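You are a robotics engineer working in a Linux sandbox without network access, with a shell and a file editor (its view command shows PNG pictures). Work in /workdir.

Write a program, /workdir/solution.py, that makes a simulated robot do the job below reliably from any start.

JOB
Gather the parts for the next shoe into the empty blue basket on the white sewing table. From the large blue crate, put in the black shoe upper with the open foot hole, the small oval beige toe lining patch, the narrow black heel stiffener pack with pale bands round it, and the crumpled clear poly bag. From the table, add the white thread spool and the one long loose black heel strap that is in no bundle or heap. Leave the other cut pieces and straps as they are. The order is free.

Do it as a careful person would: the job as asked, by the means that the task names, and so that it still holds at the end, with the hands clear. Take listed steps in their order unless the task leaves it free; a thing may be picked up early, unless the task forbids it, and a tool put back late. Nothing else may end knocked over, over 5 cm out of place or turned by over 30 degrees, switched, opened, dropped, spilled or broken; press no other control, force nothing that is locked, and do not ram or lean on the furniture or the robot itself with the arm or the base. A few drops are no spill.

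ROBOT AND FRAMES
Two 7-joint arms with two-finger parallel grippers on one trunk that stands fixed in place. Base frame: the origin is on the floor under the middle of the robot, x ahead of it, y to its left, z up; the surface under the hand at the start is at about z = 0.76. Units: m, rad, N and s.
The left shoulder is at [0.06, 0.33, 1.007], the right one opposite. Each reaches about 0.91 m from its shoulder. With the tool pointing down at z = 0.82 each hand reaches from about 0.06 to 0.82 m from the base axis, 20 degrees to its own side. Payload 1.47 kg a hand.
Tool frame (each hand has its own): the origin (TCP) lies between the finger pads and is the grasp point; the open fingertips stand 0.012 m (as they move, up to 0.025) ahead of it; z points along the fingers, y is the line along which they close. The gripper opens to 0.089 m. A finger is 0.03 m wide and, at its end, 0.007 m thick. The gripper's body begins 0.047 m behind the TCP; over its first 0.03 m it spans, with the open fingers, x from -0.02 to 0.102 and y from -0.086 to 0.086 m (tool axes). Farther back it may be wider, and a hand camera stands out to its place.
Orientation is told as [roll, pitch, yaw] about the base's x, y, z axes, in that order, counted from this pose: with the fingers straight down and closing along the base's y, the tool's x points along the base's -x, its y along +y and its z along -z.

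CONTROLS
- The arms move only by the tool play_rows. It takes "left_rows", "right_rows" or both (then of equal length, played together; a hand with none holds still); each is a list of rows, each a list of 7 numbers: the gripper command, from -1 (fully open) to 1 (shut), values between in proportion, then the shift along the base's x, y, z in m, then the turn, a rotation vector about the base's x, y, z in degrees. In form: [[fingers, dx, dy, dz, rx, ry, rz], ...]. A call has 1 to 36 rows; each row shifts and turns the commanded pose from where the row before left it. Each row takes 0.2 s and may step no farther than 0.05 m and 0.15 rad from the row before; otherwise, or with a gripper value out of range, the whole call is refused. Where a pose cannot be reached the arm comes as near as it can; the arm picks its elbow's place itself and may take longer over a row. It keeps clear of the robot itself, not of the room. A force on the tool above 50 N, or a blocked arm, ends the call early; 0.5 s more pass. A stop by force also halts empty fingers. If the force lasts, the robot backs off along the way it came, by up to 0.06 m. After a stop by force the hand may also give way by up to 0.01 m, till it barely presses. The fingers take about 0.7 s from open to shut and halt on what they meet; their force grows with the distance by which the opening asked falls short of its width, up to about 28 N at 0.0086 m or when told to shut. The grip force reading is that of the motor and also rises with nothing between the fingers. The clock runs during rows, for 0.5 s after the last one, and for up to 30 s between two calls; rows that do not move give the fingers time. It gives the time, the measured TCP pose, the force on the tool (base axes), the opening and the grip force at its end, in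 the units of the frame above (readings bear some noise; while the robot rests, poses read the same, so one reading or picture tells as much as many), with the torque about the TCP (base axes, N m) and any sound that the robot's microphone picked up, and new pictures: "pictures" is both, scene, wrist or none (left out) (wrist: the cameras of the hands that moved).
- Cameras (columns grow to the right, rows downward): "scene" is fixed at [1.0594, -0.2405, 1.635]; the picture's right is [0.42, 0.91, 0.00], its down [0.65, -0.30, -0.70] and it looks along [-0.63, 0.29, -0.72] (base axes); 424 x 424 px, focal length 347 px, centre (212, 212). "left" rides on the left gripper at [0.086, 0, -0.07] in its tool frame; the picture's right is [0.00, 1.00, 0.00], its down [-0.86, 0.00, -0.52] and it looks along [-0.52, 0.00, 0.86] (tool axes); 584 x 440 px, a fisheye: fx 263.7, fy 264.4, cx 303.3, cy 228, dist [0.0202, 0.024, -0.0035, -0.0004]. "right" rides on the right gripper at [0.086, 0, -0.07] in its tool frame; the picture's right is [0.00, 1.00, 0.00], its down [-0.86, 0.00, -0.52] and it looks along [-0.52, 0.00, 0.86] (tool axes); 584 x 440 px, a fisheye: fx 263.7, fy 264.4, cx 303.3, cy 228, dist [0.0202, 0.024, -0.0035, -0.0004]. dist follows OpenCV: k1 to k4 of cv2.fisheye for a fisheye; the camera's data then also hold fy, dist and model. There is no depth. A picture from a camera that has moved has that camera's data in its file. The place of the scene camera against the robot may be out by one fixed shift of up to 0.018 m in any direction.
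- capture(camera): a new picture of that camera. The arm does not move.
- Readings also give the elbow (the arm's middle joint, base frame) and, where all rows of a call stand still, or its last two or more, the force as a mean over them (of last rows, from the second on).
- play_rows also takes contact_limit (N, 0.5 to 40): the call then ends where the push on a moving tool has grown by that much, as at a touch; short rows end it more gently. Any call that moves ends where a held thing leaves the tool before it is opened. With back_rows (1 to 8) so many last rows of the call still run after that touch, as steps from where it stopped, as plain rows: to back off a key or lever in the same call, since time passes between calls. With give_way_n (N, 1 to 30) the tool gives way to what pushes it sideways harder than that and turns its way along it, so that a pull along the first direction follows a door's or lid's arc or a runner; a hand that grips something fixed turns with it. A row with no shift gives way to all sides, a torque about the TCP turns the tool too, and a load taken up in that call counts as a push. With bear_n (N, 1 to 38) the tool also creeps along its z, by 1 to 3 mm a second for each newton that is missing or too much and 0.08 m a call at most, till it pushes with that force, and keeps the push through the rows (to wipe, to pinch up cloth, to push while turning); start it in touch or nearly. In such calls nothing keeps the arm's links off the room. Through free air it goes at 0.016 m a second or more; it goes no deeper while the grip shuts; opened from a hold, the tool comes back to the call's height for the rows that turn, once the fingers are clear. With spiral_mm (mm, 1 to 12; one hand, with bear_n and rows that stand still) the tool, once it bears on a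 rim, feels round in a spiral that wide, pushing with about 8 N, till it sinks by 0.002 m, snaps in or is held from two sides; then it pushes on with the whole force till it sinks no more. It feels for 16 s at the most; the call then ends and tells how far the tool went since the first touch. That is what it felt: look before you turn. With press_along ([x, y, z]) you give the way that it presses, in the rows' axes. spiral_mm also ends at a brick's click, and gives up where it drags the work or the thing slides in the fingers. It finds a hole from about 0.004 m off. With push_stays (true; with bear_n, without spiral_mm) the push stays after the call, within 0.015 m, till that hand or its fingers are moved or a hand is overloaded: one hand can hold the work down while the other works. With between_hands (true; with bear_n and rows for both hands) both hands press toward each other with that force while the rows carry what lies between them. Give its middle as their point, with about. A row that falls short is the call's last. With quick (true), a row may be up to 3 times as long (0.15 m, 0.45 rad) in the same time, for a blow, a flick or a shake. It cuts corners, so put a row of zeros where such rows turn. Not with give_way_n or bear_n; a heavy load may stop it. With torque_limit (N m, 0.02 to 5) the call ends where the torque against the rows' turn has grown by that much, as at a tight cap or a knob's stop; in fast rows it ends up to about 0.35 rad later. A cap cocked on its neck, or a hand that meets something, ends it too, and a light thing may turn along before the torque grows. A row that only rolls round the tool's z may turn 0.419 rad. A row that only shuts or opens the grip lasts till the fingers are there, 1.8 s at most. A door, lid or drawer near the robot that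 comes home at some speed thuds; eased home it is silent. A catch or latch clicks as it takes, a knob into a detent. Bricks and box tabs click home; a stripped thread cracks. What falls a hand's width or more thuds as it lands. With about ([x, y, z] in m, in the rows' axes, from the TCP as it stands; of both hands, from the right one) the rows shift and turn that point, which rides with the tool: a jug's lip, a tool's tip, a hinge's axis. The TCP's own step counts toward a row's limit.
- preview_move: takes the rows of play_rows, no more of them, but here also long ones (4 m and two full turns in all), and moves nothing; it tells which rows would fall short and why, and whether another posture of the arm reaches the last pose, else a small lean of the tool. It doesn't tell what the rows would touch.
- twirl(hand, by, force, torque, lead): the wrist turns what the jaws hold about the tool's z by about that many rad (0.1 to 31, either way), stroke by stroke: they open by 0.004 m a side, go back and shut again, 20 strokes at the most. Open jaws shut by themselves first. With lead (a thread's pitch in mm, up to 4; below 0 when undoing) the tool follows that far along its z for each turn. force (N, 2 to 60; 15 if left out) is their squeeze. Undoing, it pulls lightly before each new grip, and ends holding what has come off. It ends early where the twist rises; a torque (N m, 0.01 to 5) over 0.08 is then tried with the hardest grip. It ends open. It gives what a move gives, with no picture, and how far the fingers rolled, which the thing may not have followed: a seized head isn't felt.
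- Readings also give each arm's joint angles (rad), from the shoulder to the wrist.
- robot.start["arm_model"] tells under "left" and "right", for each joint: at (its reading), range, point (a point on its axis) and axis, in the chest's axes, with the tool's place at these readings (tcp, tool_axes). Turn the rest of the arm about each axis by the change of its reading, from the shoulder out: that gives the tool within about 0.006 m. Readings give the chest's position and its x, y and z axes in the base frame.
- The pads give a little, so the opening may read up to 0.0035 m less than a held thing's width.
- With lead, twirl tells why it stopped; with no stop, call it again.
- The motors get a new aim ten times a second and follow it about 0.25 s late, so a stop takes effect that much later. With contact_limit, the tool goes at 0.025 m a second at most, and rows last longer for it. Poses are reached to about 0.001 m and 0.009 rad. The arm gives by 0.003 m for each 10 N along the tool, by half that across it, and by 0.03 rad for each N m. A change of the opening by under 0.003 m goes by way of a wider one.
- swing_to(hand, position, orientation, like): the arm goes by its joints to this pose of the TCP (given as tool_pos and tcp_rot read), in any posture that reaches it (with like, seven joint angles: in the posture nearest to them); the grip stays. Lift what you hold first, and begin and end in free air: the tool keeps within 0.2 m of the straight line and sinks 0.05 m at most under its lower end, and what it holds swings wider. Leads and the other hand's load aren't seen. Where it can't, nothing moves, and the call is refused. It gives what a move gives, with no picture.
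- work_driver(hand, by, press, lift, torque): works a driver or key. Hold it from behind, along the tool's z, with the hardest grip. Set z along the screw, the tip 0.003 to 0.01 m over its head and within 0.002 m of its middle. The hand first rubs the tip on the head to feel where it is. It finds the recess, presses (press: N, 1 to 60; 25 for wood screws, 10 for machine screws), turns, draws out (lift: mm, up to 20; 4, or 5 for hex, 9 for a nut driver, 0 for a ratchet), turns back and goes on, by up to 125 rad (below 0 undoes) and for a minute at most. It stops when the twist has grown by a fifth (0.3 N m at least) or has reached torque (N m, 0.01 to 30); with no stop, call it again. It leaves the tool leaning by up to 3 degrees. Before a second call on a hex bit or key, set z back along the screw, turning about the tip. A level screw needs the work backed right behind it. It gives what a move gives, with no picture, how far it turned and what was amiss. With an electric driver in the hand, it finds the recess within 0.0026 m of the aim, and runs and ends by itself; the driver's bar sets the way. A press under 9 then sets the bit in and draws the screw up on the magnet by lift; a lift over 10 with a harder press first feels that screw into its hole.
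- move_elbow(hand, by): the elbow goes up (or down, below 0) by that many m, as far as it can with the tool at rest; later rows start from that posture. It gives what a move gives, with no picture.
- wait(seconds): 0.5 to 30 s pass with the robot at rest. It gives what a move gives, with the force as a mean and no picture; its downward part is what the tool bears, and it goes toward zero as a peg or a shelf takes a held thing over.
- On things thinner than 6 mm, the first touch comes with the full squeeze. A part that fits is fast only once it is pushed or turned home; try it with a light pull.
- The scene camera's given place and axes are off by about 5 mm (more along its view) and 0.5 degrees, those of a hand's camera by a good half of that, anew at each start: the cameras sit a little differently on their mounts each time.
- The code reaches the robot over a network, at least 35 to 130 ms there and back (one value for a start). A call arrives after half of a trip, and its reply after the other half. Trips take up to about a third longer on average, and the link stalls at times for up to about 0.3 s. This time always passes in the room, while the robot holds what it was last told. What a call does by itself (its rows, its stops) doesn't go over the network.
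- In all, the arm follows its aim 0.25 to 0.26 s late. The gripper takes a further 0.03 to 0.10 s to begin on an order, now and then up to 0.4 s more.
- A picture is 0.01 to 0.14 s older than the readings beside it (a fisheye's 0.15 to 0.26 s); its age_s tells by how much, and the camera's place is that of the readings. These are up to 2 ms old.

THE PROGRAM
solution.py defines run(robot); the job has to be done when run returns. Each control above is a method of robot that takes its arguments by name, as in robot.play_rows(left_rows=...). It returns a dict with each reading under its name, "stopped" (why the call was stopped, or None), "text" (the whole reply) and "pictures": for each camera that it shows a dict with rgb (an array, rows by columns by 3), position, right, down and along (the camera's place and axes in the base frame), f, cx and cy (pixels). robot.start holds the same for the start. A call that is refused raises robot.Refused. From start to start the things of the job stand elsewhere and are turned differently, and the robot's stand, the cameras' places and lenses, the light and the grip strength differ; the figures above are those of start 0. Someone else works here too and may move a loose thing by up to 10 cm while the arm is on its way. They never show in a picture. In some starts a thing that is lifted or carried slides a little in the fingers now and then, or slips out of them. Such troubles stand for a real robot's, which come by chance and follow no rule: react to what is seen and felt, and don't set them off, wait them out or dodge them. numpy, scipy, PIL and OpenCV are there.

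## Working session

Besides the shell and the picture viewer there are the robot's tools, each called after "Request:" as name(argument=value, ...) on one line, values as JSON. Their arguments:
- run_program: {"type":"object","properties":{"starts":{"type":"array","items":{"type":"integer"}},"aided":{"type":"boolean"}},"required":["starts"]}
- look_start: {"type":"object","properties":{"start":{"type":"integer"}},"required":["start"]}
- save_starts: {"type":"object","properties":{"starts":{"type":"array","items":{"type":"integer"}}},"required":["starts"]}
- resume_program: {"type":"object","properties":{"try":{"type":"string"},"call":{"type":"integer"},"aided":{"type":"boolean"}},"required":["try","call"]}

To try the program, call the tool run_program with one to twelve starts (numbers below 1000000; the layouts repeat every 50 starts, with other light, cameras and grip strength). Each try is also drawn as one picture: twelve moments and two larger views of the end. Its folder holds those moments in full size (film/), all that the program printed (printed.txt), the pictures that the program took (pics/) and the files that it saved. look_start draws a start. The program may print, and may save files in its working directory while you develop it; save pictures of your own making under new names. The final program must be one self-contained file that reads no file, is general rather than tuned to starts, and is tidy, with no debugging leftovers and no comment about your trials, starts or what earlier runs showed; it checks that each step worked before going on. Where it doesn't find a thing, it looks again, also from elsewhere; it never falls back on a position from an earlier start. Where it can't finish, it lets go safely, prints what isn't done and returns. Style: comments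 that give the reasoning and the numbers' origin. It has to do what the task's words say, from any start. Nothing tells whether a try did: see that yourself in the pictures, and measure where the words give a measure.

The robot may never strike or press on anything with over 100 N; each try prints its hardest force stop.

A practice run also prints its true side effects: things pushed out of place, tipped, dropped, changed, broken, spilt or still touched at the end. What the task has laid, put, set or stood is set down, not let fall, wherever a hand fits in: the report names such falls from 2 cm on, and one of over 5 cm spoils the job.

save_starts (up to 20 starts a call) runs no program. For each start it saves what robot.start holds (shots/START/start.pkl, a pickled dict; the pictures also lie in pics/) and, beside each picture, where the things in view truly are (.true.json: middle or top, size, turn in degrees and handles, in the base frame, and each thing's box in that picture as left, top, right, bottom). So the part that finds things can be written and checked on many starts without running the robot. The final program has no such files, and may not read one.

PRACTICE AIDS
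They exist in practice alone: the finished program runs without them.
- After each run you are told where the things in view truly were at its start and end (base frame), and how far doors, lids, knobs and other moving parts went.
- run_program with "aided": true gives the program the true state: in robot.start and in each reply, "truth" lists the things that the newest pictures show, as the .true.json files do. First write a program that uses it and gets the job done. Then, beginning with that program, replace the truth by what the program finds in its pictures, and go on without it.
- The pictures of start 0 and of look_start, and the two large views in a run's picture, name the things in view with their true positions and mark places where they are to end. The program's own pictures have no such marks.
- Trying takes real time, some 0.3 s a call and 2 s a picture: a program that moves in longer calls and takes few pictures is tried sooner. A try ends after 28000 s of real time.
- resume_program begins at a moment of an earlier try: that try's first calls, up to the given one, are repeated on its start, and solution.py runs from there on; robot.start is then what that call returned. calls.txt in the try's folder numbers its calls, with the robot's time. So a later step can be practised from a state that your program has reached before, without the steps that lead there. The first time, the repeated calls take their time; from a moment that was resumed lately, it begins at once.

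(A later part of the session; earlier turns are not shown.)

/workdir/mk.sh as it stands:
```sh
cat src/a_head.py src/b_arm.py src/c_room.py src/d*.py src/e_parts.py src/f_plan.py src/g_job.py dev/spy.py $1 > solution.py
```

```bash
cd /workdir && cat src/c_room.py src/d1_pictures.py
```

```text
# ---------------------------------------------------------------------------------- the room

class Basket:
    def __init__(self, centre, angle):
        self.centre, self.angle = np.array(centre, float), angle

    def to_base(self, uv):
        """From the basket's own axes (u along it, v across it)."""
        return placed(uv, self.centre, self.angle)

    def to_own(self, xy):
        return (np.asarray(xy) - self.centre) @ about_z(self.angle)[:2, :2]

    def outside(self, xy, half, radius=0.03):
        """Distance outside a rounded rectangle of this half size; negative inside it."""
        over = np.abs(self.to_own(xy)) - half + radius
        return np.linalg.norm(np.maximum(over, 0), axis=-1) + np.minimum(over.max(-1), 0) - radius


class Crate:
    """Known by the outer corner of its rim that is nearest to the robot and the table."""

    def __init__(self, corner, angle):
        self.corner, self.angle = np.array(corner, float), angle

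    def to_base(self, uv):
        return placed(uv, self.corner, self.angle)

    def to_own(self, xy):
        return (np.asarray(xy) - self.corner) @ about_z(self.angle)[:2, :2]

    def inside(self, xy):
        """Distance inside the rim's outer edge."""
        own = self.to_own(xy)
        return np.minimum(own, CRATE_SIZE - own).min(-1)

    def on_table(self, xy):
        """The table runs along the crate. Its far corner, under the sewing machine, is left out."""
        u, v = np.moveaxis(self.to_own(xy), -1, 0)
        return (u > -0.25) & (v < -0.035) & ((u < 0.2) | (v > -0.4))


class Room:
    """What stands in the hand's way, as a map of heights."""
    CELL, ORIGIN, SHAPE = 0.004, np.array([0.0, -0.8]), (280, 450)
    LEVELS = np.arange(0.665, 0.88, 0.005)

    def __init__(self, basket, crate, red):
        self.basket, self.crate = basket, crate
        cells = self.ORIGIN + self.CELL * np.moveaxis(np.indices(self.SHAPE), 0, -1)
        height = np.full(self.SHAPE, TABLE_Z)
        inside = crate.inside(cells)
        height[inside > -0.02] = CRATE_RIM_Z
        height[inside > CRATE_WALL] = CRATE_FLOOR_Z
        under_red = np.zeros(self.SHAPE, np.uint8)
        if len(red):
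            cv2.fillConvexPoly(under_red, cv2.convexHull(self.cell(red)[:, ::-1].astype(np.int32)), 1)
        height[under_red > 0] = RED_TOP_Z
        flare = np.interp(basket.outside(cells, BASKET_FLOOR), [0, BASKET_MOUTH[0] - BASKET_FLOOR[0]],
                          [BASKET_FLOOR_Z, BASKET_RIM_Z])
        under_blue = basket.outside(cells, BASKET_RIM) < 0
        height = np.where(under_blue, flare, height)
        self.free = np.array([self.distances(height > z + 1e-6) for z in self.LEVELS])
        self.open_sky = self.distances(under_blue | (under_red > 0))

    def cell(self, xy):
        return np.round((xy - self.ORIGIN) / self.CELL).astype(int).clip(0, np.array(self.SHAPE) - 1)

    def distances(self, taken):
        return cv2.distanceTransform((~taken).astype(np.uint8), cv2.DIST_L2, 5).clip(0, 100) * self.CELL

    def from_rims(self, xy):
        """Level distance to the nearest place that has a basket's rim over it."""
        cell = self.cell(xy)
        return self.open_sky[cell[..., 0], cell[..., 1]]

    def clearance(self, points):
        """Level distance from each point to whatever reaches up to its height."""
        cell = self.cell(points[..., :2])
        level = (np.searchsorted(self.LEVELS, points[..., 2] - 0.002) - 1).clip(0)
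        return self.free[level, cell[..., 0], cell[..., 1]]

    def hand_clearance(self, arm, p, axes, gap):
        """The least clearance of the hand on its way straight down to each of these poses."""
        points, least = hand_points(gap), np.inf
        for rise in (0.0, 0.04, 0.08):
            above = p + rise * UP
            turned = np.einsum("nij,kj->nki", arm.leaned(above, axes)[0], points)
            least = np.minimum(least, self.clearance(above[:, None] + turned).min(-1))
        return least


@dataclass
class Seen:
    """Where a part lies: a box standing on the height base."""
    centre: np.ndarray
    angle: float
    length: float
    width: float
    base: float
    top: float
    bed: object = None  # the Seen of the other part that it lies on, if any

    def to_base(self, uv):
        return placed(uv, self.centre, self.angle)

    def covers(self, xy):
        own = (xy - self.centre) @ about_z(self.angle)[:2, :2]
        return (np.abs(own) <= (self.length / 2, self.width / 2)).all(-1)

    def outline(self):
        grid = np.stack(np.meshgrid(np.linspace(-0.5, 0.5, 7), [-0.5, 0, 0.5]), -1).reshape(-1, 2)
        return self.to_base(grid * (self.length, self.width))


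# ---------------------------------------------------------------------------------- pictures

class Picture:
    """One picture of a hand's fisheye camera."""

    def __init__(self, data):
        self.rgb = np.array(data["rgb"], np.float32)
        self.position = np.array(data["position"], float)
        self.axes = np.array([data["right"], data["down"], data["along"]], float)
        self.focal = np.array([data["f"], data["fy"]])
        self.middle = np.array([data["cx"], data["cy"]])
        self.dist = data["dist"]
        self.white = np.percentile(self.rgb, 97)  # the gripper's white body is in every picture

    def colours(self, points):
        """What the picture shows at these points of the room."""
        x, y, z = np.moveaxis((points - self.position) @ self.axes.T, -1, 0)
        aside = np.hypot(x, y) + 1e-9
        angle = np.arctan2(aside, z).clip(0, 1.4)
        radius = angle * np.polyval([*self.dist[::-1], 1], angle ** 2)
        pixels = np.float32(np.stack([x, y], -1) * (radius / aside)[..., None] * self.focal + self.middle)
        return cv2.remap(self.rgb, pixels, None, cv2.INTER_LINEAR, borderValue=(np.nan,) * 3)

    def passing(self, xy, z, other_z):
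        """Where the lines of sight through these points at the height z pass another height."""
        return self.position[:2] + (xy - self.position[:2]) * (self.position[2] - other_z) / (self.position[2] - z)


class Camera:
    """A hand's camera sits some millimetres off its given place; where it shows the open fingers tells how."""

    # Corners of one finger's outline as the camera's (right, down, along), with the mount true.
    FINGER = np.array([(454, 544, 1053), (460, 441, 1223), (447, 208, 1067), (518, 192, 1056), (532, 389, 730)]) / 1e4
    # Half the outline of the whole open hand, with a margin, in focal lengths from the centre.
    HAND = np.array([(0, 0.59), (0.4, 0.59), (0.32, 0.35), (0.37, 0.14), (0.45, 0.14), (0.64, 0.42), (1.2, 0.7), (0, 1)])
    OFFSETS = np.stack(np.meshgrid(*[steps(0.009, 0.001)] * 3), -1).reshape(-1, 3)

    def __init__(self):
        self.votes = np.zeros(len(self.OFFSETS))  # summed over all pictures: only the fingers stay in place

    def picture(self, data):
        """The picture with its true place; pixels that don't show the room are NaN."""
        picture = Picture(data)
        start, end = self.FINGER[:-1], self.FINGER[1:]
        edge = np.linspace(start, end, 8)[1:-1]
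        normal = np.cross(end, start)
        normal *= 0.0006 / np.linalg.norm(normal, axis=-1, keepdims=True)
        for mirror in ((1, 1, 1), (-1, 1, 1)):
            inner, outer = (picture.colours(picture.position + (points.reshape(-1, 3) * mirror - self.OFFSETS[:, None])
                                            @ picture.axes).mean(-1) for points in (edge - normal, edge + normal))
            self.votes += np.log((outer + 8) / (inner + 8)).clip(0, 0.8).mean(-1)
        picture.position += self.OFFSETS[self.votes.argmax()] @ picture.axes
        pixels = np.moveaxis(np.indices(picture.rgb.shape[:2])[::-1], 0, -1)
        hidden = np.uint8(np.linalg.norm((pixels - picture.middle) / picture.focal, axis=-1) > 1.13)  # black corners
        for side in (1, -1):
            cv2.fillPoly(hidden, [np.int32(self.HAND * (side, 1) * picture.focal + picture.middle)], 1)
        picture.rgb[hidden > 0] = np.nan
        return picture


def ramp(value, low, high):
    return np.clip((value - low) / (high - low), 0, 1)


def typical(values):
    values = values[np.isfinite(values)]
    return np.median(values) if values.size else np.nan


class TopView:
    """A picture redrawn as seen from straight above, true to scale for things at the height z.

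    Colours are judged by ratios, which hold under any brightness and any slight cast; the 30
    in their denominators calms dark pixels. keep, if given, tells which places are to be shown.
    """

    def __init__(self, picture, centre, reach, z, cell=0.002, keep=None):
        self.z, self.cell = z, cell
        self.xy = centre + np.stack(np.meshgrid(steps(reach, cell), steps(reach, cell), indexing="ij"), -1)
        rgb = picture.colours(with_z(self.xy, z))
        if keep:
            rgb[~keep(self.xy)] = np.nan
        self.r, self.g, self.b = r, g, b = np.moveaxis(rgb, -1, 0)
        self.light = (r + g + b) / 3
        self.shown = np.isfinite(self.light)
        self.warmth = (r - b) / (r + b + 30)  # beige 0.2, grey and black 0, the blue plastic -0.5
        self.redness = (r - g) / (r + g + 30)
        self.blueness = ramp(-self.warmth, 0.12, 0.32)
        self.blue = self.blueness > 0.5
        self.red = r > 1.8 * np.maximum(g, b) + 20

    def blur(self, image, size):
        """Smooth over the shown cells only."""
        known = np.isfinite(image)
        total, weight = (cv2.GaussianBlur(np.float32(layer), (0, 0), size / self.cell)
                         for layer in (np.where(known, image, 0), known))
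        return np.where(known, total / np.maximum(weight, 1e-6), np.nan)

    def disc(self, diameter):
        return cv2.getStructuringElement(cv2.MORPH_ELLIPSE, (2 * round(diameter / 2 / self.cell) + 1,) * 2)

    def shape(self, mask, operation, size):
        """Open, close or widen a mask with a disc of this diameter."""
        return cv2.morphologyEx(np.uint8(mask), operation, self.disc(size)) > 0

    def blobs(self, mask, least, most):
        """The mask's pieces with an area in this range, largest first: (its mask, the box round it)."""
        _, labels, stats, _ = cv2.connectedComponentsWithStats(np.uint8(mask))
        areas = stats[1:, cv2.CC_STAT_AREA] * self.cell ** 2
        for index in np.argsort(-areas):
            if least <= areas[index] <= most:
                piece = labels == index + 1
                yield piece, box_round(self.xy[piece], self.cell, self.z)

    def bordered(self, piece, mask, distance):
        """The share of the piece's surroundings, at about this distance, that is in the mask."""
        piece, mask = (np.pad(image, round(distance / self.cell) + 1) for image in (piece, mask))
        ring = self.shape(piece, cv2.MORPH_DILATE, 2 * distance) & ~self.shape(piece, cv2.MORPH_DILATE, distance)
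        return mask[ring].mean()

    def match(self, image, points, measure, angles, stride):
        """Where a pattern of points scores best in an image of this view: (centre, angle, score).

        points is rows by samples by (u, v). measure gets the image's values there, one array
        for each row with the samples as its last axis, and gives a score for each sample.
        """
        def score(values):
            return np.nan_to_num(measure(*values)).mean(-1)

        def misfit(pose):
            cells = (placed(points, pose[:2], pose[2] / lever) - self.xy[0, 0]) / self.cell
            return -score(ndimage.map_coordinates(image, np.moveaxis(cells, -1, 0), order=1, cval=np.nan))

        lever = np.linalg.norm(points, axis=-1).max()
        margin, skip = int(lever / self.cell) + 1, round(stride / self.cell)
        windows = np.lib.stride_tricks.sliding_window_view(np.float32(image), (2 * margin + 1,) * 2)[::skip, ::skip]
        guesses = []
        for angle in angles:
            cells = np.round(placed(points, 0, angle) / self.cell).astype(int) + margin
            scores = score([windows[..., row[:, 0], row[:, 1]] for row in cells])
            best = np.array(np.unravel_index(scores.argmax(), scores.shape)) * skip + margin
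            guesses.append((scores.max(), np.r_[self.xy[tuple(best)], angle * lever]))
        fits = [optimize.minimize(misfit, pose, method="Nelder-Mead", options={
            "initial_simplex": np.vstack([pose, pose + stride / 2 * np.eye(3)]), "xatol": 2e-4, "fatol": 1e-3})
            for _, pose in sorted(guesses, key=lambda guess: -guess[0])[:4]]
        best = min(fits, key=lambda fit: fit.fun)
        return best.x[:2], best.x[2] / lever, -best.fun


def box_round(points, cell, z):
    """The box round these level points, along their longest spread."""
    axes = np.linalg.eigh(np.cov(points.T))[1][:, ::-1]
    own = points @ axes
    centre = axes @ (own.min(0) + own.max(0)) / 2
    return Seen(centre, np.arctan2(axes[1, 0], axes[0, 0]), *(np.ptp(own, axis=0) + cell), z, z)
```

```bash
cd /workdir && cat src/d2_furniture.py src/d3_finders.py src/e_parts.py
```

```text
# ---------------------------------------------------------------------- finding the furniture

def rim_pattern(half, radius):
    """Points 0.006 inside and 0.006 outside a rounded rectangle."""
    straight = np.subtract(half, radius)
    points = [(straight * (t, s), (0, s)) for s in (-1, 1) for t in np.linspace(-1, 1, 11)]
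    points += [(straight * (s, t), (s, 0)) for s in (-1, 1) for t in np.linspace(-1, 1, 9)]
    points += [(straight * np.sign(n), n) for n in heading(np.arange(22.5, 360, 45) * DEG)]
    core, normal = (np.array(column) for column in zip(*points))
    return np.array([core + (radius + offset) * normal for offset in (-0.006, 0.006)])


def find_rim(picture, pattern, z, near, reach, angles):
    """(centre, angle, score) of a blue rim. The score is about 0.75 if all of it is in view."""
    def edge(inner, outer):
        return (inner - outer).clip(0)

    def search(pattern, near, reach, angles):
        view = TopView(picture, near, reach + np.linalg.norm(pattern, axis=-1).max() + 0.01, z, 0.003)
        mesh_holes = view.shape(view.blue, cv2.MORPH_CLOSE, 0.018) & ~view.blue
        return view.match(view.blur(np.where(mesh_holes, 1, view.blueness), 0.004), pattern, edge, angles, 0.009)

    centre, angle, score = search(pattern, near, reach, angles)
    # Seen from the side, the wall under the nearer rim stands out beyond it; fit again without that.
    inner, outer = placed(pattern, centre, angle)
    slant = ((picture.position[:2] - outer) * (outer - inner) / 0.012).sum(-1) / (picture.position[2] - z)
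    return *search(pattern[:, slant < 0.3], centre, 0.025, angle + steps(4, 2) * DEG)[:2], score


def find_basket(picture, near, reach, angles=np.arange(0, 180, 4) * DEG):
    # The rim is a roll 0.018 thick; its outline lies at half that height.
    centre, angle, score = find_rim(picture, rim_pattern(BASKET_RIM, 0.047), BASKET_RIM_Z - 0.009, near, reach, angles)
    return Basket(centre, angle), score


def find_crate(picture, near):
    half = np.divide(CRATE_SIZE, 2)
    centre, angle, score = find_rim(picture, rim_pattern(half, 0.045), CRATE_RIM_Z, near, 0.25, steps(12, 2) * DEG)
    return Crate(placed(-half, centre, angle), angle), score


def find_red(picture, crate):
    """Points under the rim of the red basket."""
    view = TopView(picture, crate.to_base(np.divide(CRATE_SIZE, 2)), 0.45, RED_TOP_Z, 0.004)
    return view.xy[view.shape(view.red, cv2.MORPH_OPEN, 0.016) & (crate.inside(view.xy) > 0)]


# -------------------------------------------------------------------------- finding the parts
# Each finder gets a picture and the place and reach of the search, and gives a Seen or None.

def ground_view(picture, room, near, reach, ground, height, wall=CRATE_WALL - 0.01):
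    """A top view of things of this height on the table or the crate's floor, the basket left out."""
    z = ground + height

    def keep(xy):
        kept = room.crate.on_table(xy) if ground == TABLE_Z else room.crate.inside(xy) > wall
        for level, half in ((BASKET_RIM_Z, BASKET_RIM), (BASKET_FLOOR_Z, BASKET_FLOOR)):
            kept &= room.basket.outside(picture.passing(xy, z, level), half) > 0.004
        return kept

    return TopView(picture, near, reach, z, keep=keep)


def table_tones(view):
    """Masks of what is as pale as the table, even in shadow, and of what is black."""
    plain = view.shown & ~view.blue
    table = np.percentile(view.light[plain], 75) if plain.any() else np.nan
    pale = plain & (view.light > 0.35 * table)
    tinge = np.abs(view.warmth - typical(view.warmth[pale]))
    return pale & (tinge < 0.1), plain & (view.light < 0.3 * table) & (tinge < 0.15)


def whiter_than_table(view, size):
    """From 0 to 1, for things up to this size. The table is greenish: the spool is 0.02 redder
    than it, the brush's handle 0.01, and the straps' linings, which don't count, 0.09."""
    burnt = np.max([view.r, view.g, view.b], 0) > 249  # an overexposed place has no tint
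    known = table_tones(view)[0] & ~burnt
    redder = view.blur(np.where(known, view.redness, np.nan), 0.002) - typical(view.redness[known])
    redder[view.shape(~burnt & ~(np.abs(redder) < 0.04), cv2.MORPH_DILATE, 0.004)] = np.nan
    redder -= view.blur(redder.clip(None, 0.006), size)  # light from the blue plastic tints it unevenly
    white = np.float32(np.nan_to_num(ramp(redder, 0.005, 0.014)))
    return np.where(burnt, cv2.morphologyEx(white, cv2.MORPH_CLOSE, view.disc(0.04)), white)


def find_spool(picture, room, near, reach):
    view = ground_view(picture, room, near, reach, TABLE_Z, 0.025)
    broad = cv2.morphologyEx(whiter_than_table(view, 0.04), cv2.MORPH_OPEN, view.disc(0.026))
    circles = np.multiply.outer([0.007, 0.017, 0.034], heading(np.arange(0, 360, 15) * DEG))
    centre, _, score = view.match(view.blur(broad, 0.003), circles,
                                  lambda core, edge, table: (core + edge) / 2 - table, [0], 0.004)
    DEBUG["spool"] = score
    if score < 0.45:
        return None
    return Seen(centre, 0.0, 0.041, 0.041, TABLE_Z, TABLE_Z + 0.052)


def find_strap(picture, room, near, reach):
    view = ground_view(picture, room, near, reach, TABLE_Z, 0.001)
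    pale, black = table_tones(view)
    # The strap is at most 0.02 wide and has bare table on both sides; bundles and heaps don't,
    # and their straps have pink linings.
    bare = view.shape(pale, cv2.MORPH_OPEN, 0.01)
    wide = view.shape(view.shape(black, cv2.MORPH_OPEN, 0.028), cv2.MORPH_DILATE, 0.01)
    pink = view.redness - typical(view.redness[pale]) > 0.05
    pieces = [(view.bordered(piece, bare, 0.012), view.xy[piece], box)
              for piece, box in view.blobs(black & ~wide, 0.0006, 0.004)
              if 0.07 < box.length < 0.19 and view.bordered(piece, pink, 0.004) < 0.05]
    alone, points, box = max(pieces, key=lambda piece: piece[0], default=(0, None, None))
    DEBUG["strap"] = alone
    if alone < 0.65:
        return None
    # Where one end is out of sight, the rest of the strap's 0.161 lies there.
    ends = box.to_base([(-box.length / 2 - 0.008, 0), (box.length / 2 + 0.008, 0)])
    free = [int(bare.flat[np.linalg.norm(view.xy - end, axis=-1).argmin()]) for end in ends]
    centre = box.to_base(((free[0] - free[1]) * max(0.161 - box.length, 0) / 2, 0))
    # It may lie in a curve, so the grip goes by the stretch nearest to its middle.
    distance = np.linalg.norm(points - centre, axis=-1)
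    stretch = box_round(points[distance < distance.min() + 0.04], view.cell, TABLE_Z)
    along = heading(stretch.angle)
    centre = stretch.centre + along * ((centre - stretch.centre) @ along)
    return Seen(centre, stretch.angle, 0.161, 0.02, TABLE_Z, TABLE_Z + 0.003)


def beige_in(view):
    return (view.warmth - typical(view.warmth[~view.blue & ~view.red]) > 0.11) & ~view.red & (view.light > 50)


def find_patch(picture, room, near, reach):
    pack = find_pack(picture, room, near, reach)
    for ground in (CRATE_FLOOR_Z, TABLE_Z):
        for bed in ([pack] if pack and pack.base == ground else []) + [None]:
            z = bed.top if bed else ground
            view = ground_view(picture, room, near, reach, ground, z - ground)
            for piece, box in view.blobs(view.shape(beige_in(view), cv2.MORPH_OPEN, 0.01), 0.004, 0.008):
                # An oval fills 0.8 of its box; the other cut pieces and the brush have other shapes.
                fill = piece.sum() * view.cell ** 2 / (box.length * box.width)
                DEBUG.setdefault("patch", []).append((z, box.length, box.width, fill))
                fits = 0.085 < box.length < 0.128 and 0.055 < box.width < 0.078 and fill > 0.75
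                if fits and (bed is None or bed.covers(box.centre)):
                    return Seen(box.centre, box.angle, box.length, box.width, z, z + 0.003, bed)
    return None


def find_pack(picture, room, near, reach):
    # Two pale bands run along its top, 0.034 apart; those of the boards under it run singly.
    bands = np.array([[(u, v) for u in steps(0.09, 0.01)] for v in (-0.017, 0.017)])
    for ground in (CRATE_FLOOR_Z, TABLE_Z):
        view = ground_view(picture, room, near, reach, ground, 0.06)
        tone = np.float32(np.log(np.nan_to_num(view.blur(view.light, 0.001)) + 8))
        around = cv2.morphologyEx(tone, cv2.MORPH_OPEN, view.disc(0.014))
        on_black = (np.exp(around) < 0.45 * picture.white) & (np.abs(view.warmth) < 0.1)
        ridge = ramp(tone - around, 0.04, 0.24) * view.shape(on_black, cv2.MORPH_ERODE, 0.008)
        ridge[view.shape(view.shape(beige_in(view), cv2.MORPH_OPEN, 0.04), cv2.MORPH_DILATE, 0.008)] = 0.4  # may hide them
        if ridge.any():
            centre, angle, score = view.match(ridge, bands, np.minimum, np.arange(0, 180, 3) * DEG, 0.004)
            DEBUG.setdefault("pack", []).append(score)
            if score > 0.45:
                seen = Seen(centre, angle, 0.19, 0.066, ground, ground + 0.06)
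                if ground == CRATE_FLOOR_Z and room.crate.inside(seen.outline()).min() < CRATE_WALL - 0.015:
                    seen.top += ON_RIM
                return seen
    return find_tipped_pack(picture, room, near, reach)


def find_tipped_pack(picture, room, near, reach):
    """On its side the pack shows no bands, but a plain black face of 0.19 x 0.06."""
    view = ground_view(picture, room, near, reach, TABLE_Z, 0.04)
    pale, black = table_tones(view)
    for piece, box in view.blobs(view.shape(black, cv2.MORPH_OPEN, 0.04), 0.009, 0.022):
        if 0.16 < box.length < 0.24 and view.bordered(piece, pale, 0.016) > 0.5:
            return Seen(box.centre, box.angle, 0.19, 0.06, TABLE_Z, TABLE_Z + 0.066)

    def stands_out(core, inner, outer):  # the boards in the crate are as dark, but mottled
        face = core.mean(-1, keepdims=True)
        core, inner, outer = (ramp(np.abs(ring - face), 0.03, 0.12) for ring in (core, inner, outer))
        return (outer - inner - core) * (face < np.log(0.3 * picture.white + 8))

    rings = np.array([[(u, s * (0.03 + grow)) for s in (-1, 1) for u in steps(0.08, 0.01)]
                      + [(s * (0.095 + grow), v) for s in (-1, 1) for v in steps(0.018, 0.006)]
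                      for grow in (-0.018, -0.005, 0.004)])
    fits = []
    for height in (0.066, 0.066 + ON_RIM):
        view = ground_view(picture, room, near, reach, CRATE_FLOOR_Z, height, -0.03)
        tone = view.blur(np.log(view.light + 8), 0.002)
        fits.append((*view.match(tone, rings, stands_out, np.arange(0, 180, 4) * DEG, 0.006), view.z))
    centre, angle, score, top = max(fits, key=lambda fit: fit[2])
    DEBUG["tipped"] = [fit[2] for fit in fits]
    return Seen(centre, angle, 0.19, 0.06, CRATE_FLOOR_Z, top) if score > 0.5 else None


def find_upper(picture, room, near, reach):
    # The foot hole is an egg of 0.113 x 0.053, blunt toward the toe and darker than its edge.
    around = np.arange(0, 360, 15) * DEG
    egg = np.array([heading(around) * (0.0565 + grow, 0.0265 + grow) for grow in (-0.004, 0.004)])
    egg[..., 1] *= 1 + 0.2 * np.cos(around)
    for ground in (CRATE_FLOOR_Z, TABLE_Z):
        view = ground_view(picture, room, near, reach, ground, 0.024)
        black = (view.light < 0.45 * picture.white) & ~view.blue & ~view.shape(view.red, cv2.MORPH_DILATE, 0.01)
        tone = view.blur(np.log(np.where(black, view.light, np.nan) + 8), 0.0015)
        if black.any():
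            hole, angle, score = view.match(tone, egg, lambda inner, outer: ramp(outer - inner, 0, 0.35),
                                            np.arange(0, 360, 8) * DEG, 0.006)
            DEBUG.setdefault("upper", []).append(score)
            if score > 0.78:
                return Seen(hole + 0.0315 * heading(angle), angle, 0.21, 0.095, ground, ground + 0.032)
    return None


def find_bag(picture, room, near, reach):
    view = ground_view(picture, room, near, reach, CRATE_FLOOR_Z, 0.02)
    plain = ~view.blue & ~view.red & ~beige_in(view)
    black = plain & (view.light < 2.1 * typical(view.light[plain]))  # the bag is 3.5 times as light
    for piece, box in view.blobs(view.shape(plain & view.shown & ~black, cv2.MORPH_OPEN, 0.02), 0.002, 0.022):
        DEBUG.setdefault("bag", []).append((piece.sum() * 4e-6, box.length, box.width, view.bordered(piece, black, 0.012)))
        if box.length < 0.19 and view.bordered(piece, black, 0.012) > 0.4:
            return Seen(box.centre, box.angle, box.length, box.width, CRATE_FLOOR_Z, CRATE_FLOOR_Z + 0.053)
    view = ground_view(picture, room, near, reach, TABLE_Z, 0.02)
    for piece, box in view.blobs(view.shape(whiter_than_table(view, 0.12) > 0.3, cv2.MORPH_OPEN, 0.04), 0.005, 0.022):
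        if box.length < 0.19 and view.bordered(piece, table_tones(view)[0], 0.016) > 0.6:
            return Seen(box.centre, box.angle, box.length, box.width, TABLE_Z, TABLE_Z + 0.053)
    return None


def basket_contents(picture, basket):
    """The areas of black, beige and pale things that show inside the basket."""
    z = BASKET_FLOOR_Z + 0.025
    view = TopView(picture, basket.centre, 0.26, z,
                   keep=lambda xy: basket.outside(picture.passing(xy, z, BASKET_RIM_Z), BASKET_MOUTH) < 0)
    plain = view.shown & (view.warmth > -0.25)
    beige = plain & (view.warmth > 0.1)
    black = plain & ~beige & (view.light < 0.33 * picture.white)
    # The table shows pale through the holes of the mesh, which are under 0.012 wide.
    masks = {"black": (black, 0.004), "beige": (beige, 0.012), "pale": (plain & ~beige & ~black, 0.016)}
    return {tone: view.shape(mask, cv2.MORPH_OPEN, size).sum() * view.cell ** 2 for tone, (mask, size) in masks.items()}


# --------------------------------------------------------------------------------- the parts

@dataclass
class Pinch:
    """One way to grip a part."""
    gap: float  # opening of the fingers on the way down
    along: float = 0.0  # place on the part, from its middle
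    across: float = 0.0
    turn: float = None  # of the hand from closing across the part; None if any will do
    lean: float = 0.0  # how far the hand may lean
    cost: float = 0.0
    step: float = 0.0  # how much lower the finger nearer to the part's end has to stand


@dataclass
class Part:
    name: str
    find: callable
    in_crate: bool  # where the job says that it lies
    tone: str
    area: float  # m² of that tone that it adds to the basket, at the least: a third of its own
    pinches: list
    tip: float  # how far the part may be tipped when it is set down
    depth: float  # of the TCP below a solid part's top; 0 for a soft part, pinched on its bed
    press: float  # N with which the fingertips bear on that bed while they shut
    spot: tuple  # place in the basket: toward the spool's end, toward the pack's side
    bed: float = 0.0  # height of what lies there already


# The basket's floor is 0.275 x 0.195. The pack (0.19 x 0.066) and the spool share one long
# side and the upper (0.21 x 0.095) takes the other, with the flat parts under it and the bag
# on it, so that nothing reaches the rim. The spool may stand on the strap and the patch lies
# on the pack, which gives the order.
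SPOOL = Part("white thread spool", find_spool, False, "pale", 0.0005,
             [Pinch(0.075, lean=32 * DEG)], 2 * DEG, 0.02, 0, (0.1, 0.042))
# Fingers that shut along the strap raise a loop that lies deep between the pads. Shutting
# across it they hold only its edges, but need less room beside the basket.
STRAP = Part("long loose heel strap", find_strap, False, "black", 0.0005,
             [Pinch(0.06, u, turn=90 * DEG) for u in steps(0.04, 0.01)]
             + [Pinch(0.035, u, turn=0, lean=16 * DEG, cost=6) for u in steps(0.06, 0.01)],
             24 * DEG, 0, 4, (-0.01, -0.04))
# The patch (0.116 long) is as wide as the pack under it, so only its ends offer an edge. One
# fingertip stands 0.007 beyond an end and pushes it; the other pins the patch, which buckles.
PATCH = Part("toe lining patch", find_patch, True, "beige", 0.002,
             [Pinch(0.07, s * 0.03, turn=90 * DEG, step=0.0015) for s in (-1, 1)]
             + [Pinch(0.085, turn=0, lean=16 * DEG, cost=6)],
             30 * DEG, 0, 7, (0.0, -0.04))
# One finger goes into the foot hole; the wall beside it runs 14 degrees off the upper's axis.
UPPER = Part("shoe upper", find_upper, True, "black", 0.005,
             [Pinch(0.055, -0.018, s * 0.035, s * 14 * DEG, 16 * DEG) for s in (-1, 1)],
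             24 * DEG, 0, 2, (-0.005, -0.048))
PACK = Part("black heel stiffener pack", find_pack, True, "black", 0.005,
            [Pinch(OPEN, u, turn=0, lean=16 * DEG, cost=100 * abs(u)) for u in steps(0.05, 0.025)],
            10 * DEG, 0.01, 0, (-0.035, 0.042))
BAG = Part("empty poly bag", find_bag, True, "pale", 0.002,
           [Pinch(0.07, u, v, lean=32 * DEG) for u in steps(0.045, 0.015) for v in steps(0.03, 0.015)],
           30 * DEG, 0, 2, (-0.04, -0.04), 0.025)
PARTS = (SPOOL, STRAP, PATCH, UPPER, PACK, BAG)
```

```bash
cd /workdir && cat src/f_plan.py src/g_job.py
```

```text
# ---------------------------------------------------------------------------------- planning

MARGIN = 0.006  # a plan keeps the hand this far from the walls: their places are known to 0.004


@dataclass
class Pose:
    p: np.ndarray
    axes: np.ndarray
    gap: float
    cost: float = 0.0


def crowding(clearance, margin=MARGIN):
    """Cost of passing this near to a wall."""
    return np.where(clearance <= margin, np.inf, 4 * (1 - np.minimum(clearance, 0.026) / 0.026) ** 2)


def grips(arm, part, pinch, seen, room):
    """The poses in which this arm can take the part with this pinch."""
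    if part is BAG and (abs(pinch.along) > seen.length / 3 or abs(pinch.across) > seen.width / 3):
        return []  # it is crumpled smaller than that
    yaws = np.arange(0, 360, 20) * DEG if pinch.turn is None else seen.angle + pinch.turn + np.array([0, np.pi])
    yaw, pitch = (grid.ravel() for grid in np.meshgrid(yaws, steps(pinch.lean, 8 * DEG).round(6)))
    xy = seen.to_base((pinch.along, pinch.across))
    axes = tool_axes(yaw, pitch)
    roll = np.sign(axes[:, :2, 1] @ (xy - seen.centre)) * pinch.step / pinch.gap
    axes = axes @ rotation(np.multiply.outer(roll, [1.0, 0.0, 0.0]))
    # A soft part is met by the fingertips; when they lean, by their lower corners.
    contact = np.stack([-0.015 * np.sign(pitch), 0 * pitch, 0 * pitch + fingertip(pinch.gap)], -1)
    if part.depth:
        p = np.tile(with_z(xy, seen.top - part.depth), (len(axes), 1))
    else:
        p = with_z(xy, seen.base) - np.einsum("nij,nj->ni", axes, contact)
    good = arm.can_stretch(p + 0.02 * UP, axes) & arm.can_twist(p, axes)
    if seen.bed:
        for side in (-1, 1):  # both fingertips need their footing on it
            good &= seen.bed.covers(xy + side * (pinch.gap / 2 + 0.01) * axes[:, :2, 1])
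    if not good.any():
        return []
    p, axes, pitch = p[good], axes[good], pitch[good]
    cost = pinch.cost + (pitch / (16 * DEG)) ** 2 + (np.hypot(pinch.along, pinch.across) / 0.04) ** 2
    cost += 0.1 * np.abs(arm.twist(p, axes) - np.pi)
    # The pack may stand so near a wall that the fingers have to draw it off first.
    cost += crowding(room.hand_clearance(arm, p + (0.02 * UP if part is PACK else 0), axes, pinch.gap))
    return [Pose(p[i], axes[i], pinch.gap, cost[i]) for i in np.flatnonzero(np.isfinite(cost))]


def release_gap(part, seen, grip):
    """Opening that frees the part and still fits between the basket's walls."""
    return min(seen.width + 0.014 if part.depth else 0.06, grip.gap)


def best_place(arm, part, seen, grip, room, margin=MARGIN):
    """The pose in which the part, held like this, lies at its spot in the basket, or None."""
    # The pack's side is the one nearer to the left arm, which alone reaches into the crate
    # and cannot tip the pack much; the spool's end is the farther one for the same reason.
    basket = room.basket
    lengthwise = np.array([-1, 1]) * np.sign(basket.to_own((0.06, 0.33)))
    round_part = part.pinches[0].turn is None
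    turns = np.arange(0, 360, 20) * DEG if round_part else basket.angle - seen.angle + np.array([0, np.pi])
    options = np.array([(du, dv, turn) for du in steps(0.012, 0.012) for dv in steps(0.016, 0.008) for turn in turns])
    spot = np.multiply(part.spot, lengthwise) + options[:, :2]
    turn = about_z(options[:, 2])
    held = grip.p - with_z(seen.centre, seen.base)
    p = with_z(basket.to_base(spot), BASKET_FLOOR_Z + part.bed) + turn @ held
    axes, lean = arm.leaned(p + 0.02 * UP, turn @ grip.axes)
    cost = (lean / max(part.tip, 10 * DEG)) ** 2 + (np.hypot(*options[:, :2].T) / 0.012) ** 2
    cost += 0.1 * np.abs(arm.twist(p, axes) - arm.twist(grip.p, grip.axes))
    gap = release_gap(part, seen, grip)
    cost += crowding(room.hand_clearance(arm, p, axes, gap), margin)
    cost[(lean > part.tip + 1e-6) | ~arm.can_twist(p, axes)] = np.inf
    best = np.argmin(cost)
    return Pose(p[best], axes[best], gap, cost[best]) if np.isfinite(cost[best]) else None


def best_grip(arms, part, seen, room):
    """(arm, grip) that serves best for both taking and placing. The first arm is preferred."""
    best, least = None, np.inf
    for extra, arm in enumerate(arms):
        options = [grip for pinch in part.pinches for grip in grips(arm, part, pinch, seen, room)]
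        for grip in options:
            grip.cost += 0 if arm.is_over(grip) else 2  # no change of mind for a small gain
        for grip in sorted(options, key=lambda grip: grip.cost)[:60]:
            if extra + grip.cost >= least:
                break
            place = best_place(arm, part, seen, grip, room)
            if place and extra + grip.cost + place.cost < least:
                best, least = (arm, grip), extra + grip.cost + place.cost
    if best is None:
        raise Setback("no arm can take it from there to the basket")
    return best


def way_out(seen, room):
    """The shortest level shift that draws the part from under the rim of either basket."""
    for distance in np.arange(0, 0.13, 0.01):
        shifts = distance * heading(np.arange(0, 360, 15) * DEG)
        clear = room.from_rims(seen.outline() + shifts[:, None]).min(-1)
        if clear.max() > 0.006:
            return with_z(shifts[np.argmax(clear)], 0.0)
    return np.zeros(3)


# ----------------------------------------------------------------------------------- the job

def viewpoint(camera, target):
    """Tool pose that puts the hand's camera at this place with the target in clear view."""
    sight = np.subtract(target, camera)
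    # The camera looks 31 degrees off the fingers' way; aiming 8 degrees short of that puts
    # the target above the part of the picture that the fingers hide.
    axes = tool_axes(np.arctan2(sight[1], sight[0]), 23 * DEG - np.arctan2(np.hypot(*sight[:2]), -sight[2]))
    return camera - axes @ (0.086, 0, -0.07), axes


class Job:
    # Places of the camera and of what it looks at, in the crate's axes; the first sees the most.
    OVER_CRATE = [((0.31, 0.19), (0.23, 0.19)), ((0.2, 0.0), (0.31, 0.14)), ((0.2, 0.42), (0.25, 0.28))]
    OVER_TABLE = [((0.29, -0.15), (0.21, -0.15)), ((0.08, 0.0), (0.02, -0.14)), ((0.13, -0.36), (0.09, -0.31))]

    def __init__(self, robot):
        self.robot = robot
        self.left = Arm(robot, "left")
        self.worker, self.watcher = self.left, Arm(robot, "right")
        self.basket = self.crate = self.red = self.contents = None
        self.taken_at = None  # the pose in which the part now in the hand was gripped
        self.done = {}

    def room(self):
        return Room(self.basket, self.crate, self.red)

    def stand_aside(self, arm):
        """Out of the other arm's way, with the whole basket in view."""
        y = arm.side * max(0.45, arm.side * self.basket.centre[1] + 0.42)
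        arm.swing(*viewpoint(np.array([0.3, y, 1.25]), with_z(self.basket.centre, BASKET_RIM_Z)))

    def employ(self, arm):
        if arm is not self.worker:
            self.stand_aside(self.worker)
            self.worker, self.watcher = self.watcher, self.worker

    def look(self, camera, target, height=1.08):
        self.worker.set_gap(OPEN)
        self.worker.reach(*viewpoint(with_z(camera, height), with_z(target, CRATE_RIM_Z)))
        return self.worker.look()

    def survey(self):
        """Find the basket on the right and the crate on the left."""
        pictures = [arm.camera.picture(self.robot.start["pictures"][arm.name]) for arm in (self.worker, self.watcher)]
        self.basket = max((find_basket(picture, *RIGHT_SIDE) for picture in pictures), key=lambda fit: fit[1])[0]
        self.stand_aside(self.watcher)
        self.look_in_basket()
        for y in (0.38, 0.25, 0.5):
            picture = self.look((0.72, y), (0.64, y))
            self.crate, score = find_crate(picture, np.array([0.8, y + 0.07]))
            DEBUG["crate"] = score
            if score > 0.2:  # a good fit gives 0.33: its far half is out of view
                self.red = find_red(picture, self.crate)
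                return
        raise Setback("the crate was not found")

    def look_in_basket(self):
        """Take the basket's place and contents from straight above it."""
        for _ in range(3):
            over = self.basket.centre
            picture = self.look(over + 0.01 * heading(self.worker.bearing(over)), over, 1.13)
            self.basket, score = find_basket(picture, over, 0.13)
            DEBUG["basket"] = score
            if score < 0.35:
                self.basket = find_basket(self.watcher.look(), *RIGHT_SIDE)[0]
            elif np.linalg.norm(self.basket.centre - over) < 0.035:
                self.contents = basket_contents(picture, self.basket)
                return
        raise Setback("the basket was not found")

    def basket_from_aside(self):
        return find_basket(self.watcher.look(), self.basket.centre, 0.13)

    def watch_basket(self):
        """From aside the basket's place is known to 0.018 only, so lesser moves don't count."""
        basket, score = self.basket_from_aside()
        DEBUG["watch"] = score
        moved = (np.linalg.norm(basket.centre - self.basket.centre) > 0.022
                 or abs(np.sin(basket.angle - self.basket.angle)) > 0.15)
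        if moved and score > 0.3:
            self.basket = basket

    def outlook(self, place):
        """A picture from one of the listed places, and the place and reach of what it shows."""
        if place in self.OVER_CRATE:
            self.employ(self.left)
        camera, target = self.crate.to_base(place)
        return self.look(camera, target), self.room(), target, 0.42

    def search(self, part):
        """Where the part lies. One from the crate may also have slipped onto the table."""
        both = [place for pair in zip(self.OVER_CRATE, self.OVER_TABLE) for place in pair]
        for place in both if part.in_crate else self.OVER_TABLE:
            seen = part.find(*self.outlook(place))
            if seen:
                return seen
        raise DeadEnd("it was not found")

    def plan(self, part, seen):
        return best_grip((self.worker, self.watcher), part, seen, self.room())

    def approach(self, part):
        """Bring a hand over the part. It may have been moved meanwhile, so look from there."""
        seen, still = self.search(part), False
        arm, grip = self.plan(part, seen)
        for _ in range(4):
            self.employ(arm)
            arm.set_gap(OPEN)
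            arm.reach(with_z(grip.p[:2], seen.top + 0.11), grip.axes)
            close = part.find(arm.look(), self.room(), seen.centre, 0.24)
            if not close and still and not self.done.get(part.name):
                return seen, grip  # seen twice in the same place, and only hidden from here
            earlier, seen = seen, close or self.search(part)
            still = np.linalg.norm(seen.centre - earlier.centre) < 0.02
            arm, grip = self.plan(part, seen)
            if close and arm is self.worker and arm.is_over(grip):
                return seen, grip
        raise Setback("it was not where it had been seen")

    def take(self, part, seen, grip):
        arm = self.worker
        arm.set_gap(grip.gap)
        # Fast to 0.015 over the part's top, then by feel.
        ready = with_z(grip.p[:2], max(seen.top + fingertip(grip.gap), grip.p[2]) + 0.015)
        arm.move((with_z(grip.p[:2], arm.p[2]), grip.axes), (ready, grip.axes), step=0.025)
        if part is PACK:
            self.draw_off_wall(seen)
        if part.depth:
            # Less than 0.01 of the pads on the part is too little to carry it by.
            if arm.lower(grip.p[2], 4) and arm.p[2] - fingertip(seen.width) > seen.top - 0.01:
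                raise Setback("a finger met something on the way down")
            arm.grip(0)
            across = arm.axes[:2, 1]
            seen.centre = seen.centre + across * ((arm.p[:2] - seen.centre) @ across)  # the pads centre it
        else:
            arm.lower(grip.p[2] - 0.015, 3)
            for _ in range(3):  # a fold that slides out between the pads ends the call early
                if not arm.grip(0, rows=6, bear_n=part.press):
                    break
        self.check_hold(part)
        self.taken_at = Pose(arm.p, arm.axes, grip.gap)
        lifted = arm.p + 0.02 * UP
        out = lifted + way_out(seen, self.room())
        if part is STRAP and self.basket.outside(seen.outline(), BASKET_FLOOR).min() < 0:
            self.trial_pull(out)
        arm.move((lifted, arm.axes), (out, arm.axes), (out + 0.04 * UP, arm.axes), step=0.015)
        self.check_hold(part)

    def trial_pull(self, toward):
        """A strap that runs in under the basket may be caught in it; then the basket comes along."""
        arm = self.worker
        before = self.basket_from_aside()[0]
        arm.play(arm.rows_through([(toward, arm.axes)], 0.005)[:6])
        if np.linalg.norm(self.basket_from_aside()[0].centre - before.centre) > 0.008:
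            raise DeadEnd("it is caught in the basket")

    def draw_off_wall(self, seen):
        """The gap between pack and crate takes a fingertip (0.007) but no whole finger (0.014)."""
        arm = self.worker
        across = heading(seen.angle + np.pi / 2)
        space = [self.crate.inside(seen.centre + s * across * seen.width / 2) - CRATE_WALL for s in (-1, 1)]
        if seen.top > CRATE_RIM_Z + 0.01 or min(space) > 0.025:
            return
        away = with_z(across if space[0] < space[1] else -across, 0.0)
        # The fingertip starts 0.006 off the pack, where a miss puts it on the crate's rounded rim
        # and not on the pack. Tilted toward the wall and bearing down, it hooks the pack's edge.
        upright, tilted = arm.axes, rotation(np.cross(UP, away) * 20 * DEG) @ arm.axes
        tip = np.array([0, -np.sign(away @ upright[:, 1]) * OPEN / 2, fingertip(OPEN)])  # in tool axes
        edge = arm.p + upright @ (0, 0, fingertip(OPEN)) - away * (seen.width / 2 + 0.006)
        arm.move((edge - tilted @ tip, tilted))
        arm.lower(arm.p[2] - 0.03, 3)
        arm.play([[arm.fingers, *(away * 0.0006), 0, 0, 0]] * 32, bear_n=5)
        edge = arm.p + arm.axes @ tip
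        arm.move((with_z(edge[:2], max(edge[2], seen.top - 0.015)) - upright @ tip, upright))

    def holds(self, part):
        # Empty fingers shut to 0.0003; the thinnest hold, the upper's wall, reads 0.0013.
        return self.worker.reading("finger_gap") > (0.02 if part.depth else 0.0007)

    def check_hold(self, part):
        if not self.holds(part):
            raise Setback("the fingers are empty")

    def put(self, part, seen):
        arm, grip = self.worker, self.taken_at
        # A soft part may hang straight down from the pinch, and even a strap can shove the basket.
        hang = grip.p[2] - seen.base
        if not part.depth:
            hang += np.linalg.norm(seen.outline() - grip.p[:2], axis=-1).max()
        height = BASKET_RIM_Z + hang + 0.025
        for looked in (False, True):
            place = best_place(arm, part, seen, grip, self.room(), 0.0)
            if place is None:
                raise Setback("its place in the basket is out of reach")
            # Coming down from over the part's middle lays a hanging end out behind the hand.
            middle = place.axes @ grip.axes.T @ with_z(seen.centre - grip.p[:2], 0.0)
            entry = place.p[:2] + (middle[:2] if part in (STRAP, BAG) else 0)
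            arm.carry(with_z(entry, height), place.axes)
            self.check_hold(part)
            if not looked:
                self.watch_basket()
        arm.move((with_z(entry, place.p[2] + max(hang - 0.045, 0.06)), place.axes),
                 (place.p + 0.035 * UP, place.axes), step=0.025)
        self.set_down(part, place.gap)

    def set_down(self, part, gap):
        """Lower till the part rests, let go, and draw the fingers out slowly."""
        arm = self.worker
        arm.lower(BASKET_FLOOR_Z, 2 if part is SPOOL else 4)  # a soft part's hanging ends push back a little
        self.check_hold(part)
        if not part.depth:
            arm.move((arm.p + 0.003 * UP, arm.axes))  # so that the opening fingers drag nothing
        arm.grip(gap, rows=4)
        self.taken_at = None
        arm.move((arm.p + 0.04 * UP, arm.axes), (arm.p + 0.075 * UP, arm.axes), step=0.015)

    def recover(self, part):
        """End with an empty hand in free air. A part still held goes back where it lay, or
        failing that onto whatever is under it."""
        arm, grip = self.worker, self.taken_at
        if grip and self.holds(part):
            if not arm.is_over(grip):
                tried(part.name, arm.carry, with_z(grip.p[:2], SAFE_Z + 0.05), grip.axes)
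            tried(part.name, arm.lower, CRATE_FLOOR_Z, 4)
        self.taken_at = None
        arm.grip(part.pinches[0].gap, rows=4)
        arm.move((with_z(arm.p[:2], max(arm.p[2], SAFE_Z)), arm.axes), step=0.025)

    def fetch(self, part):
        seen, grip = self.approach(part)
        self.take(part, seen, grip)
        self.put(part, seen)

    def gather(self, part):
        """True once the basket shows the part. One that slips may fall into it, so look after every try."""
        before, setback = self.contents, None
        for _ in range(4):
            setback = tried(part.name, self.fetch, part)
            if setback:
                tried(part.name, self.recover, part)
            if not tried(part.name, self.look_in_basket) and self.contents[part.tone] - before[part.tone] > part.area:
                return True
            if isinstance(setback, DeadEnd):
                break
        return False

    def left_outside(self):
        """The parts that a last look finds in the crate or on the table."""
        looks = [self.outlook(places[0]) for places in (self.OVER_TABLE, self.OVER_CRATE)]
        return [part for part in PARTS if any(part.find(*look) for look in looks)]

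    def do(self):
        self.survey()
        for part in PARTS:
            self.done[part.name] = self.gather(part)
        for part in self.left_outside():
            self.done[part.name] = self.gather(part)


def tried(what, step, *arguments):
    """Run the step; gives its setback, if it had one."""
    try:
        step(*arguments)
    except Setback as setback:
        print(f"{what}: {setback}")
        return setback
    return None


def run(robot):
    job = Job(robot)
    tried("the job", job.do)
    missing = [part.name for part in PARTS if not job.done.get(part.name)]
    print("Not seen in the basket: " + ", ".join(missing) if missing else "All six parts are in the basket.")
```

```bash
cd /workdir && cat dev/spy.py dev/drop.py dev/lg.sh; ls dev runs | head -150 | tr '\n' ' '
```

```text
# ======== temporary logging (truth, when given, is only written to the log)
import json,time
np.set_printoptions(precision=4,suppress=True,linewidth=200)
LOG=open('log.txt','w');TR=open('truth.jsonl','w');TRUTH={};LABEL=['start'];DEBUG={}
def log(*a): print(*a,file=LOG,flush=True)
class Spy:
    def __init__(s,r): s.r=r;s.start=r.start;s.Refused=r.Refused;s.n=0;s.note(r.start)
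    def note(s,o):
        for t in o.get('truth',[]): TRUTH[t['name']]=t
        for k,p in (o.get('pictures') or {}).items():
            print(json.dumps(dict(cam=k,label=LABEL[0],position=list(map(float,p['position'])),truth=o.get('truth'))),file=TR,flush=True)
    def __getattr__(s,n):
        def f(**k):
            s.n+=1
            try: o=getattr(s.r,n)(**k)
            except s.Refused as e: log('REFUSED',n,e);raise
            s.note(o)
            h='left' if 'left_rows' in k or k.get('hand')=='left' else 'right'
            if 'time' in o:
                log(s.n,'%.1f'%o['time'],n[:4],h[0],len(k.get(h+'_rows',[])),{a:b for a,b in k.items() if a in('contact_limit','bear_n','pictures')} or '',np.array(o[h+'_tool_pos']),np.degrees(o[h+'_tcp_rot']).round(),'F',o[h+'_force'],'gap',o[h+'_finger_gap'],o[h+'_grip_force'],'q',np.round(o[h+'_joint angles'],1),(o['stopped'] or '')[:90])
            return o
        return f
def short(t): return t and {k:v for k,v in t.items() if k in('centre','yaw','tilt','top_z')}
def spy_part(part):
    f=part.find
    def g(*a):
        DEBUG.clear();r=f(*a);log('   FIND',part.name,r and (r.centre,round(r.angle/DEG),round(r.length,3),round(r.width,3),r.base,bool(r.bed)),{k:np.round(v,3).tolist() for k,v in DEBUG.items()},'true',short(TRUTH.get(part.name)));return r
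    part.find=g
for p_ in PARTS: spy_part(p_)
def spy(name,label,after=None):
    f=getattr(Job,name)
    def g(self,*a):
        old=LABEL[0];LABEL[0]=label(*a);log('==',name,LABEL[0])
        try: return f(self,*a)
        finally:
            LABEL[0]=old
            if after: after(self)
    setattr(Job,name,g)
def lb(self): log('   BASKET',self.basket.centre,round(self.basket.angle/DEG,1),{k:round(float(DEBUG[k]),2) for k in('basket','watch') if k in DEBUG},'true',short(TRUTH.get('blue basket')),self.contents and {k:round(float(v),4) for k,v in self.contents.items()});DEBUG.clear()
spy('search',lambda p:'search '+p.name);spy('approach',lambda p:'close '+p.name);spy('look_in_basket',lambda:'check',lb);spy('watch_basket',lambda:'watch',lb)
spy('survey',lambda:'survey',lambda self:log('   CRATE',self.crate.corner,self.crate.angle/DEG,DEBUG,short(TRUTH.get(PACK.name))));spy('left_outside',lambda:'sweep');spy('recover',lambda p:'recover '+p.name)
run_=run
def run(robot):
    t=time.time();run_(Spy(robot));print('wall %.0f'%(time.time()-t))


# ======== temporary: lets each part go once somewhere on its way
put_=Job.put;DROPPED=set();RNG=[None]
def put(self,part,seen):
    if RNG[0] is None: RNG[0]=np.random.default_rng(int(self.robot.start['pictures']['left']['rgb'].sum())%100000)
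    if part.name in DROPPED or not any(k in part.name for k in DROP): return put_(self,part,seen)
    DROPPED.add(part.name);arm=self.worker;play=arm.play;f=RNG[0].uniform(0.3,0.85)
    def cut(rows,**o):
        arm.play=play;n=int(len(rows)*f);play(rows[:n]);log('   DROP',part.name,round(f,2),arm.p);arm.grip(0.088);arm.grip(0.088,rows=3);arm.grip(0);raise Setback('dropped on purpose')
    arm.play=cut;return put_(self,part,seen)
Job.put=put
DROP=['strap','patch','upper','bag']
# compact log
sed -e 's/np.float64//g; s/array//g; s/  */ /g; s/stopped in row \([0-9]*\) (.* hand): the force on the tool changed.*/touch \1/; s/contact_limit/lim/; s/black heel stiffener //' $1/log.txt | cut -c1-${2:-190}
dev: after.py aid0.py base.py blk.py cam.py data.py drop.py ds.py env.py exp1.py exp2.py exp3.py fp.py jumps.py kin.py lg.sh ls.py ls2.py mont.py plan_test.py resume.py slides.py smoke.py sp.py sp2.py sp3.py sp4.py spy.py st.py t1.py t2.py t3.py t4.py t5.py t6.py t7.py t8.py tb.py tb2.py tc.py tf.py truth.py ts.py  runs: 003_start0 004_start0 005_start0 006_start0 007_start104 007_start113 007_start122 007_start155 007_start158 007_start162 007_start52 007_start53 007_start60 007_start65 007_start71 007_start78 008_start0 008_start15 008_start22 008_start3 009_start1 009_start15 009_start2 009_start22 009_start4 009_start5 009_start6 009_start7 010_start2 010_start7 011_start10 011_start18 011_start21 011_start3 011_start59 011_start63 011_start77 011_start8 012_start18 012_start21 012_start25 012_start7 013_start102 013_start109 013_start125 013_start14 013_start53 013_start60 013_start68 013_start81 014_start53 015_start53 016_start53 017_start100 017_start51 017_start54 017_start55 018_start100 018_start51 018_start54 018_start55 019_start56 019_start57 019_start58 019_start61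 019_start62 019_start64 019_start66 019_start67 020_start58 021_start58 022_start58 023_start58 024_start66 025_start56 026_start58 027_start103 027_start111 027_start112 027_start116 027_start117 027_start119 027_start120 027_start123 
```

```bash
cd /workdir && sh mk.sh && tail -3 solution.py
```

```text
run_=run
def run(robot):
    t=time.time();run_(Spy(robot));print('wall %.0f'%(time.time()-t))
```

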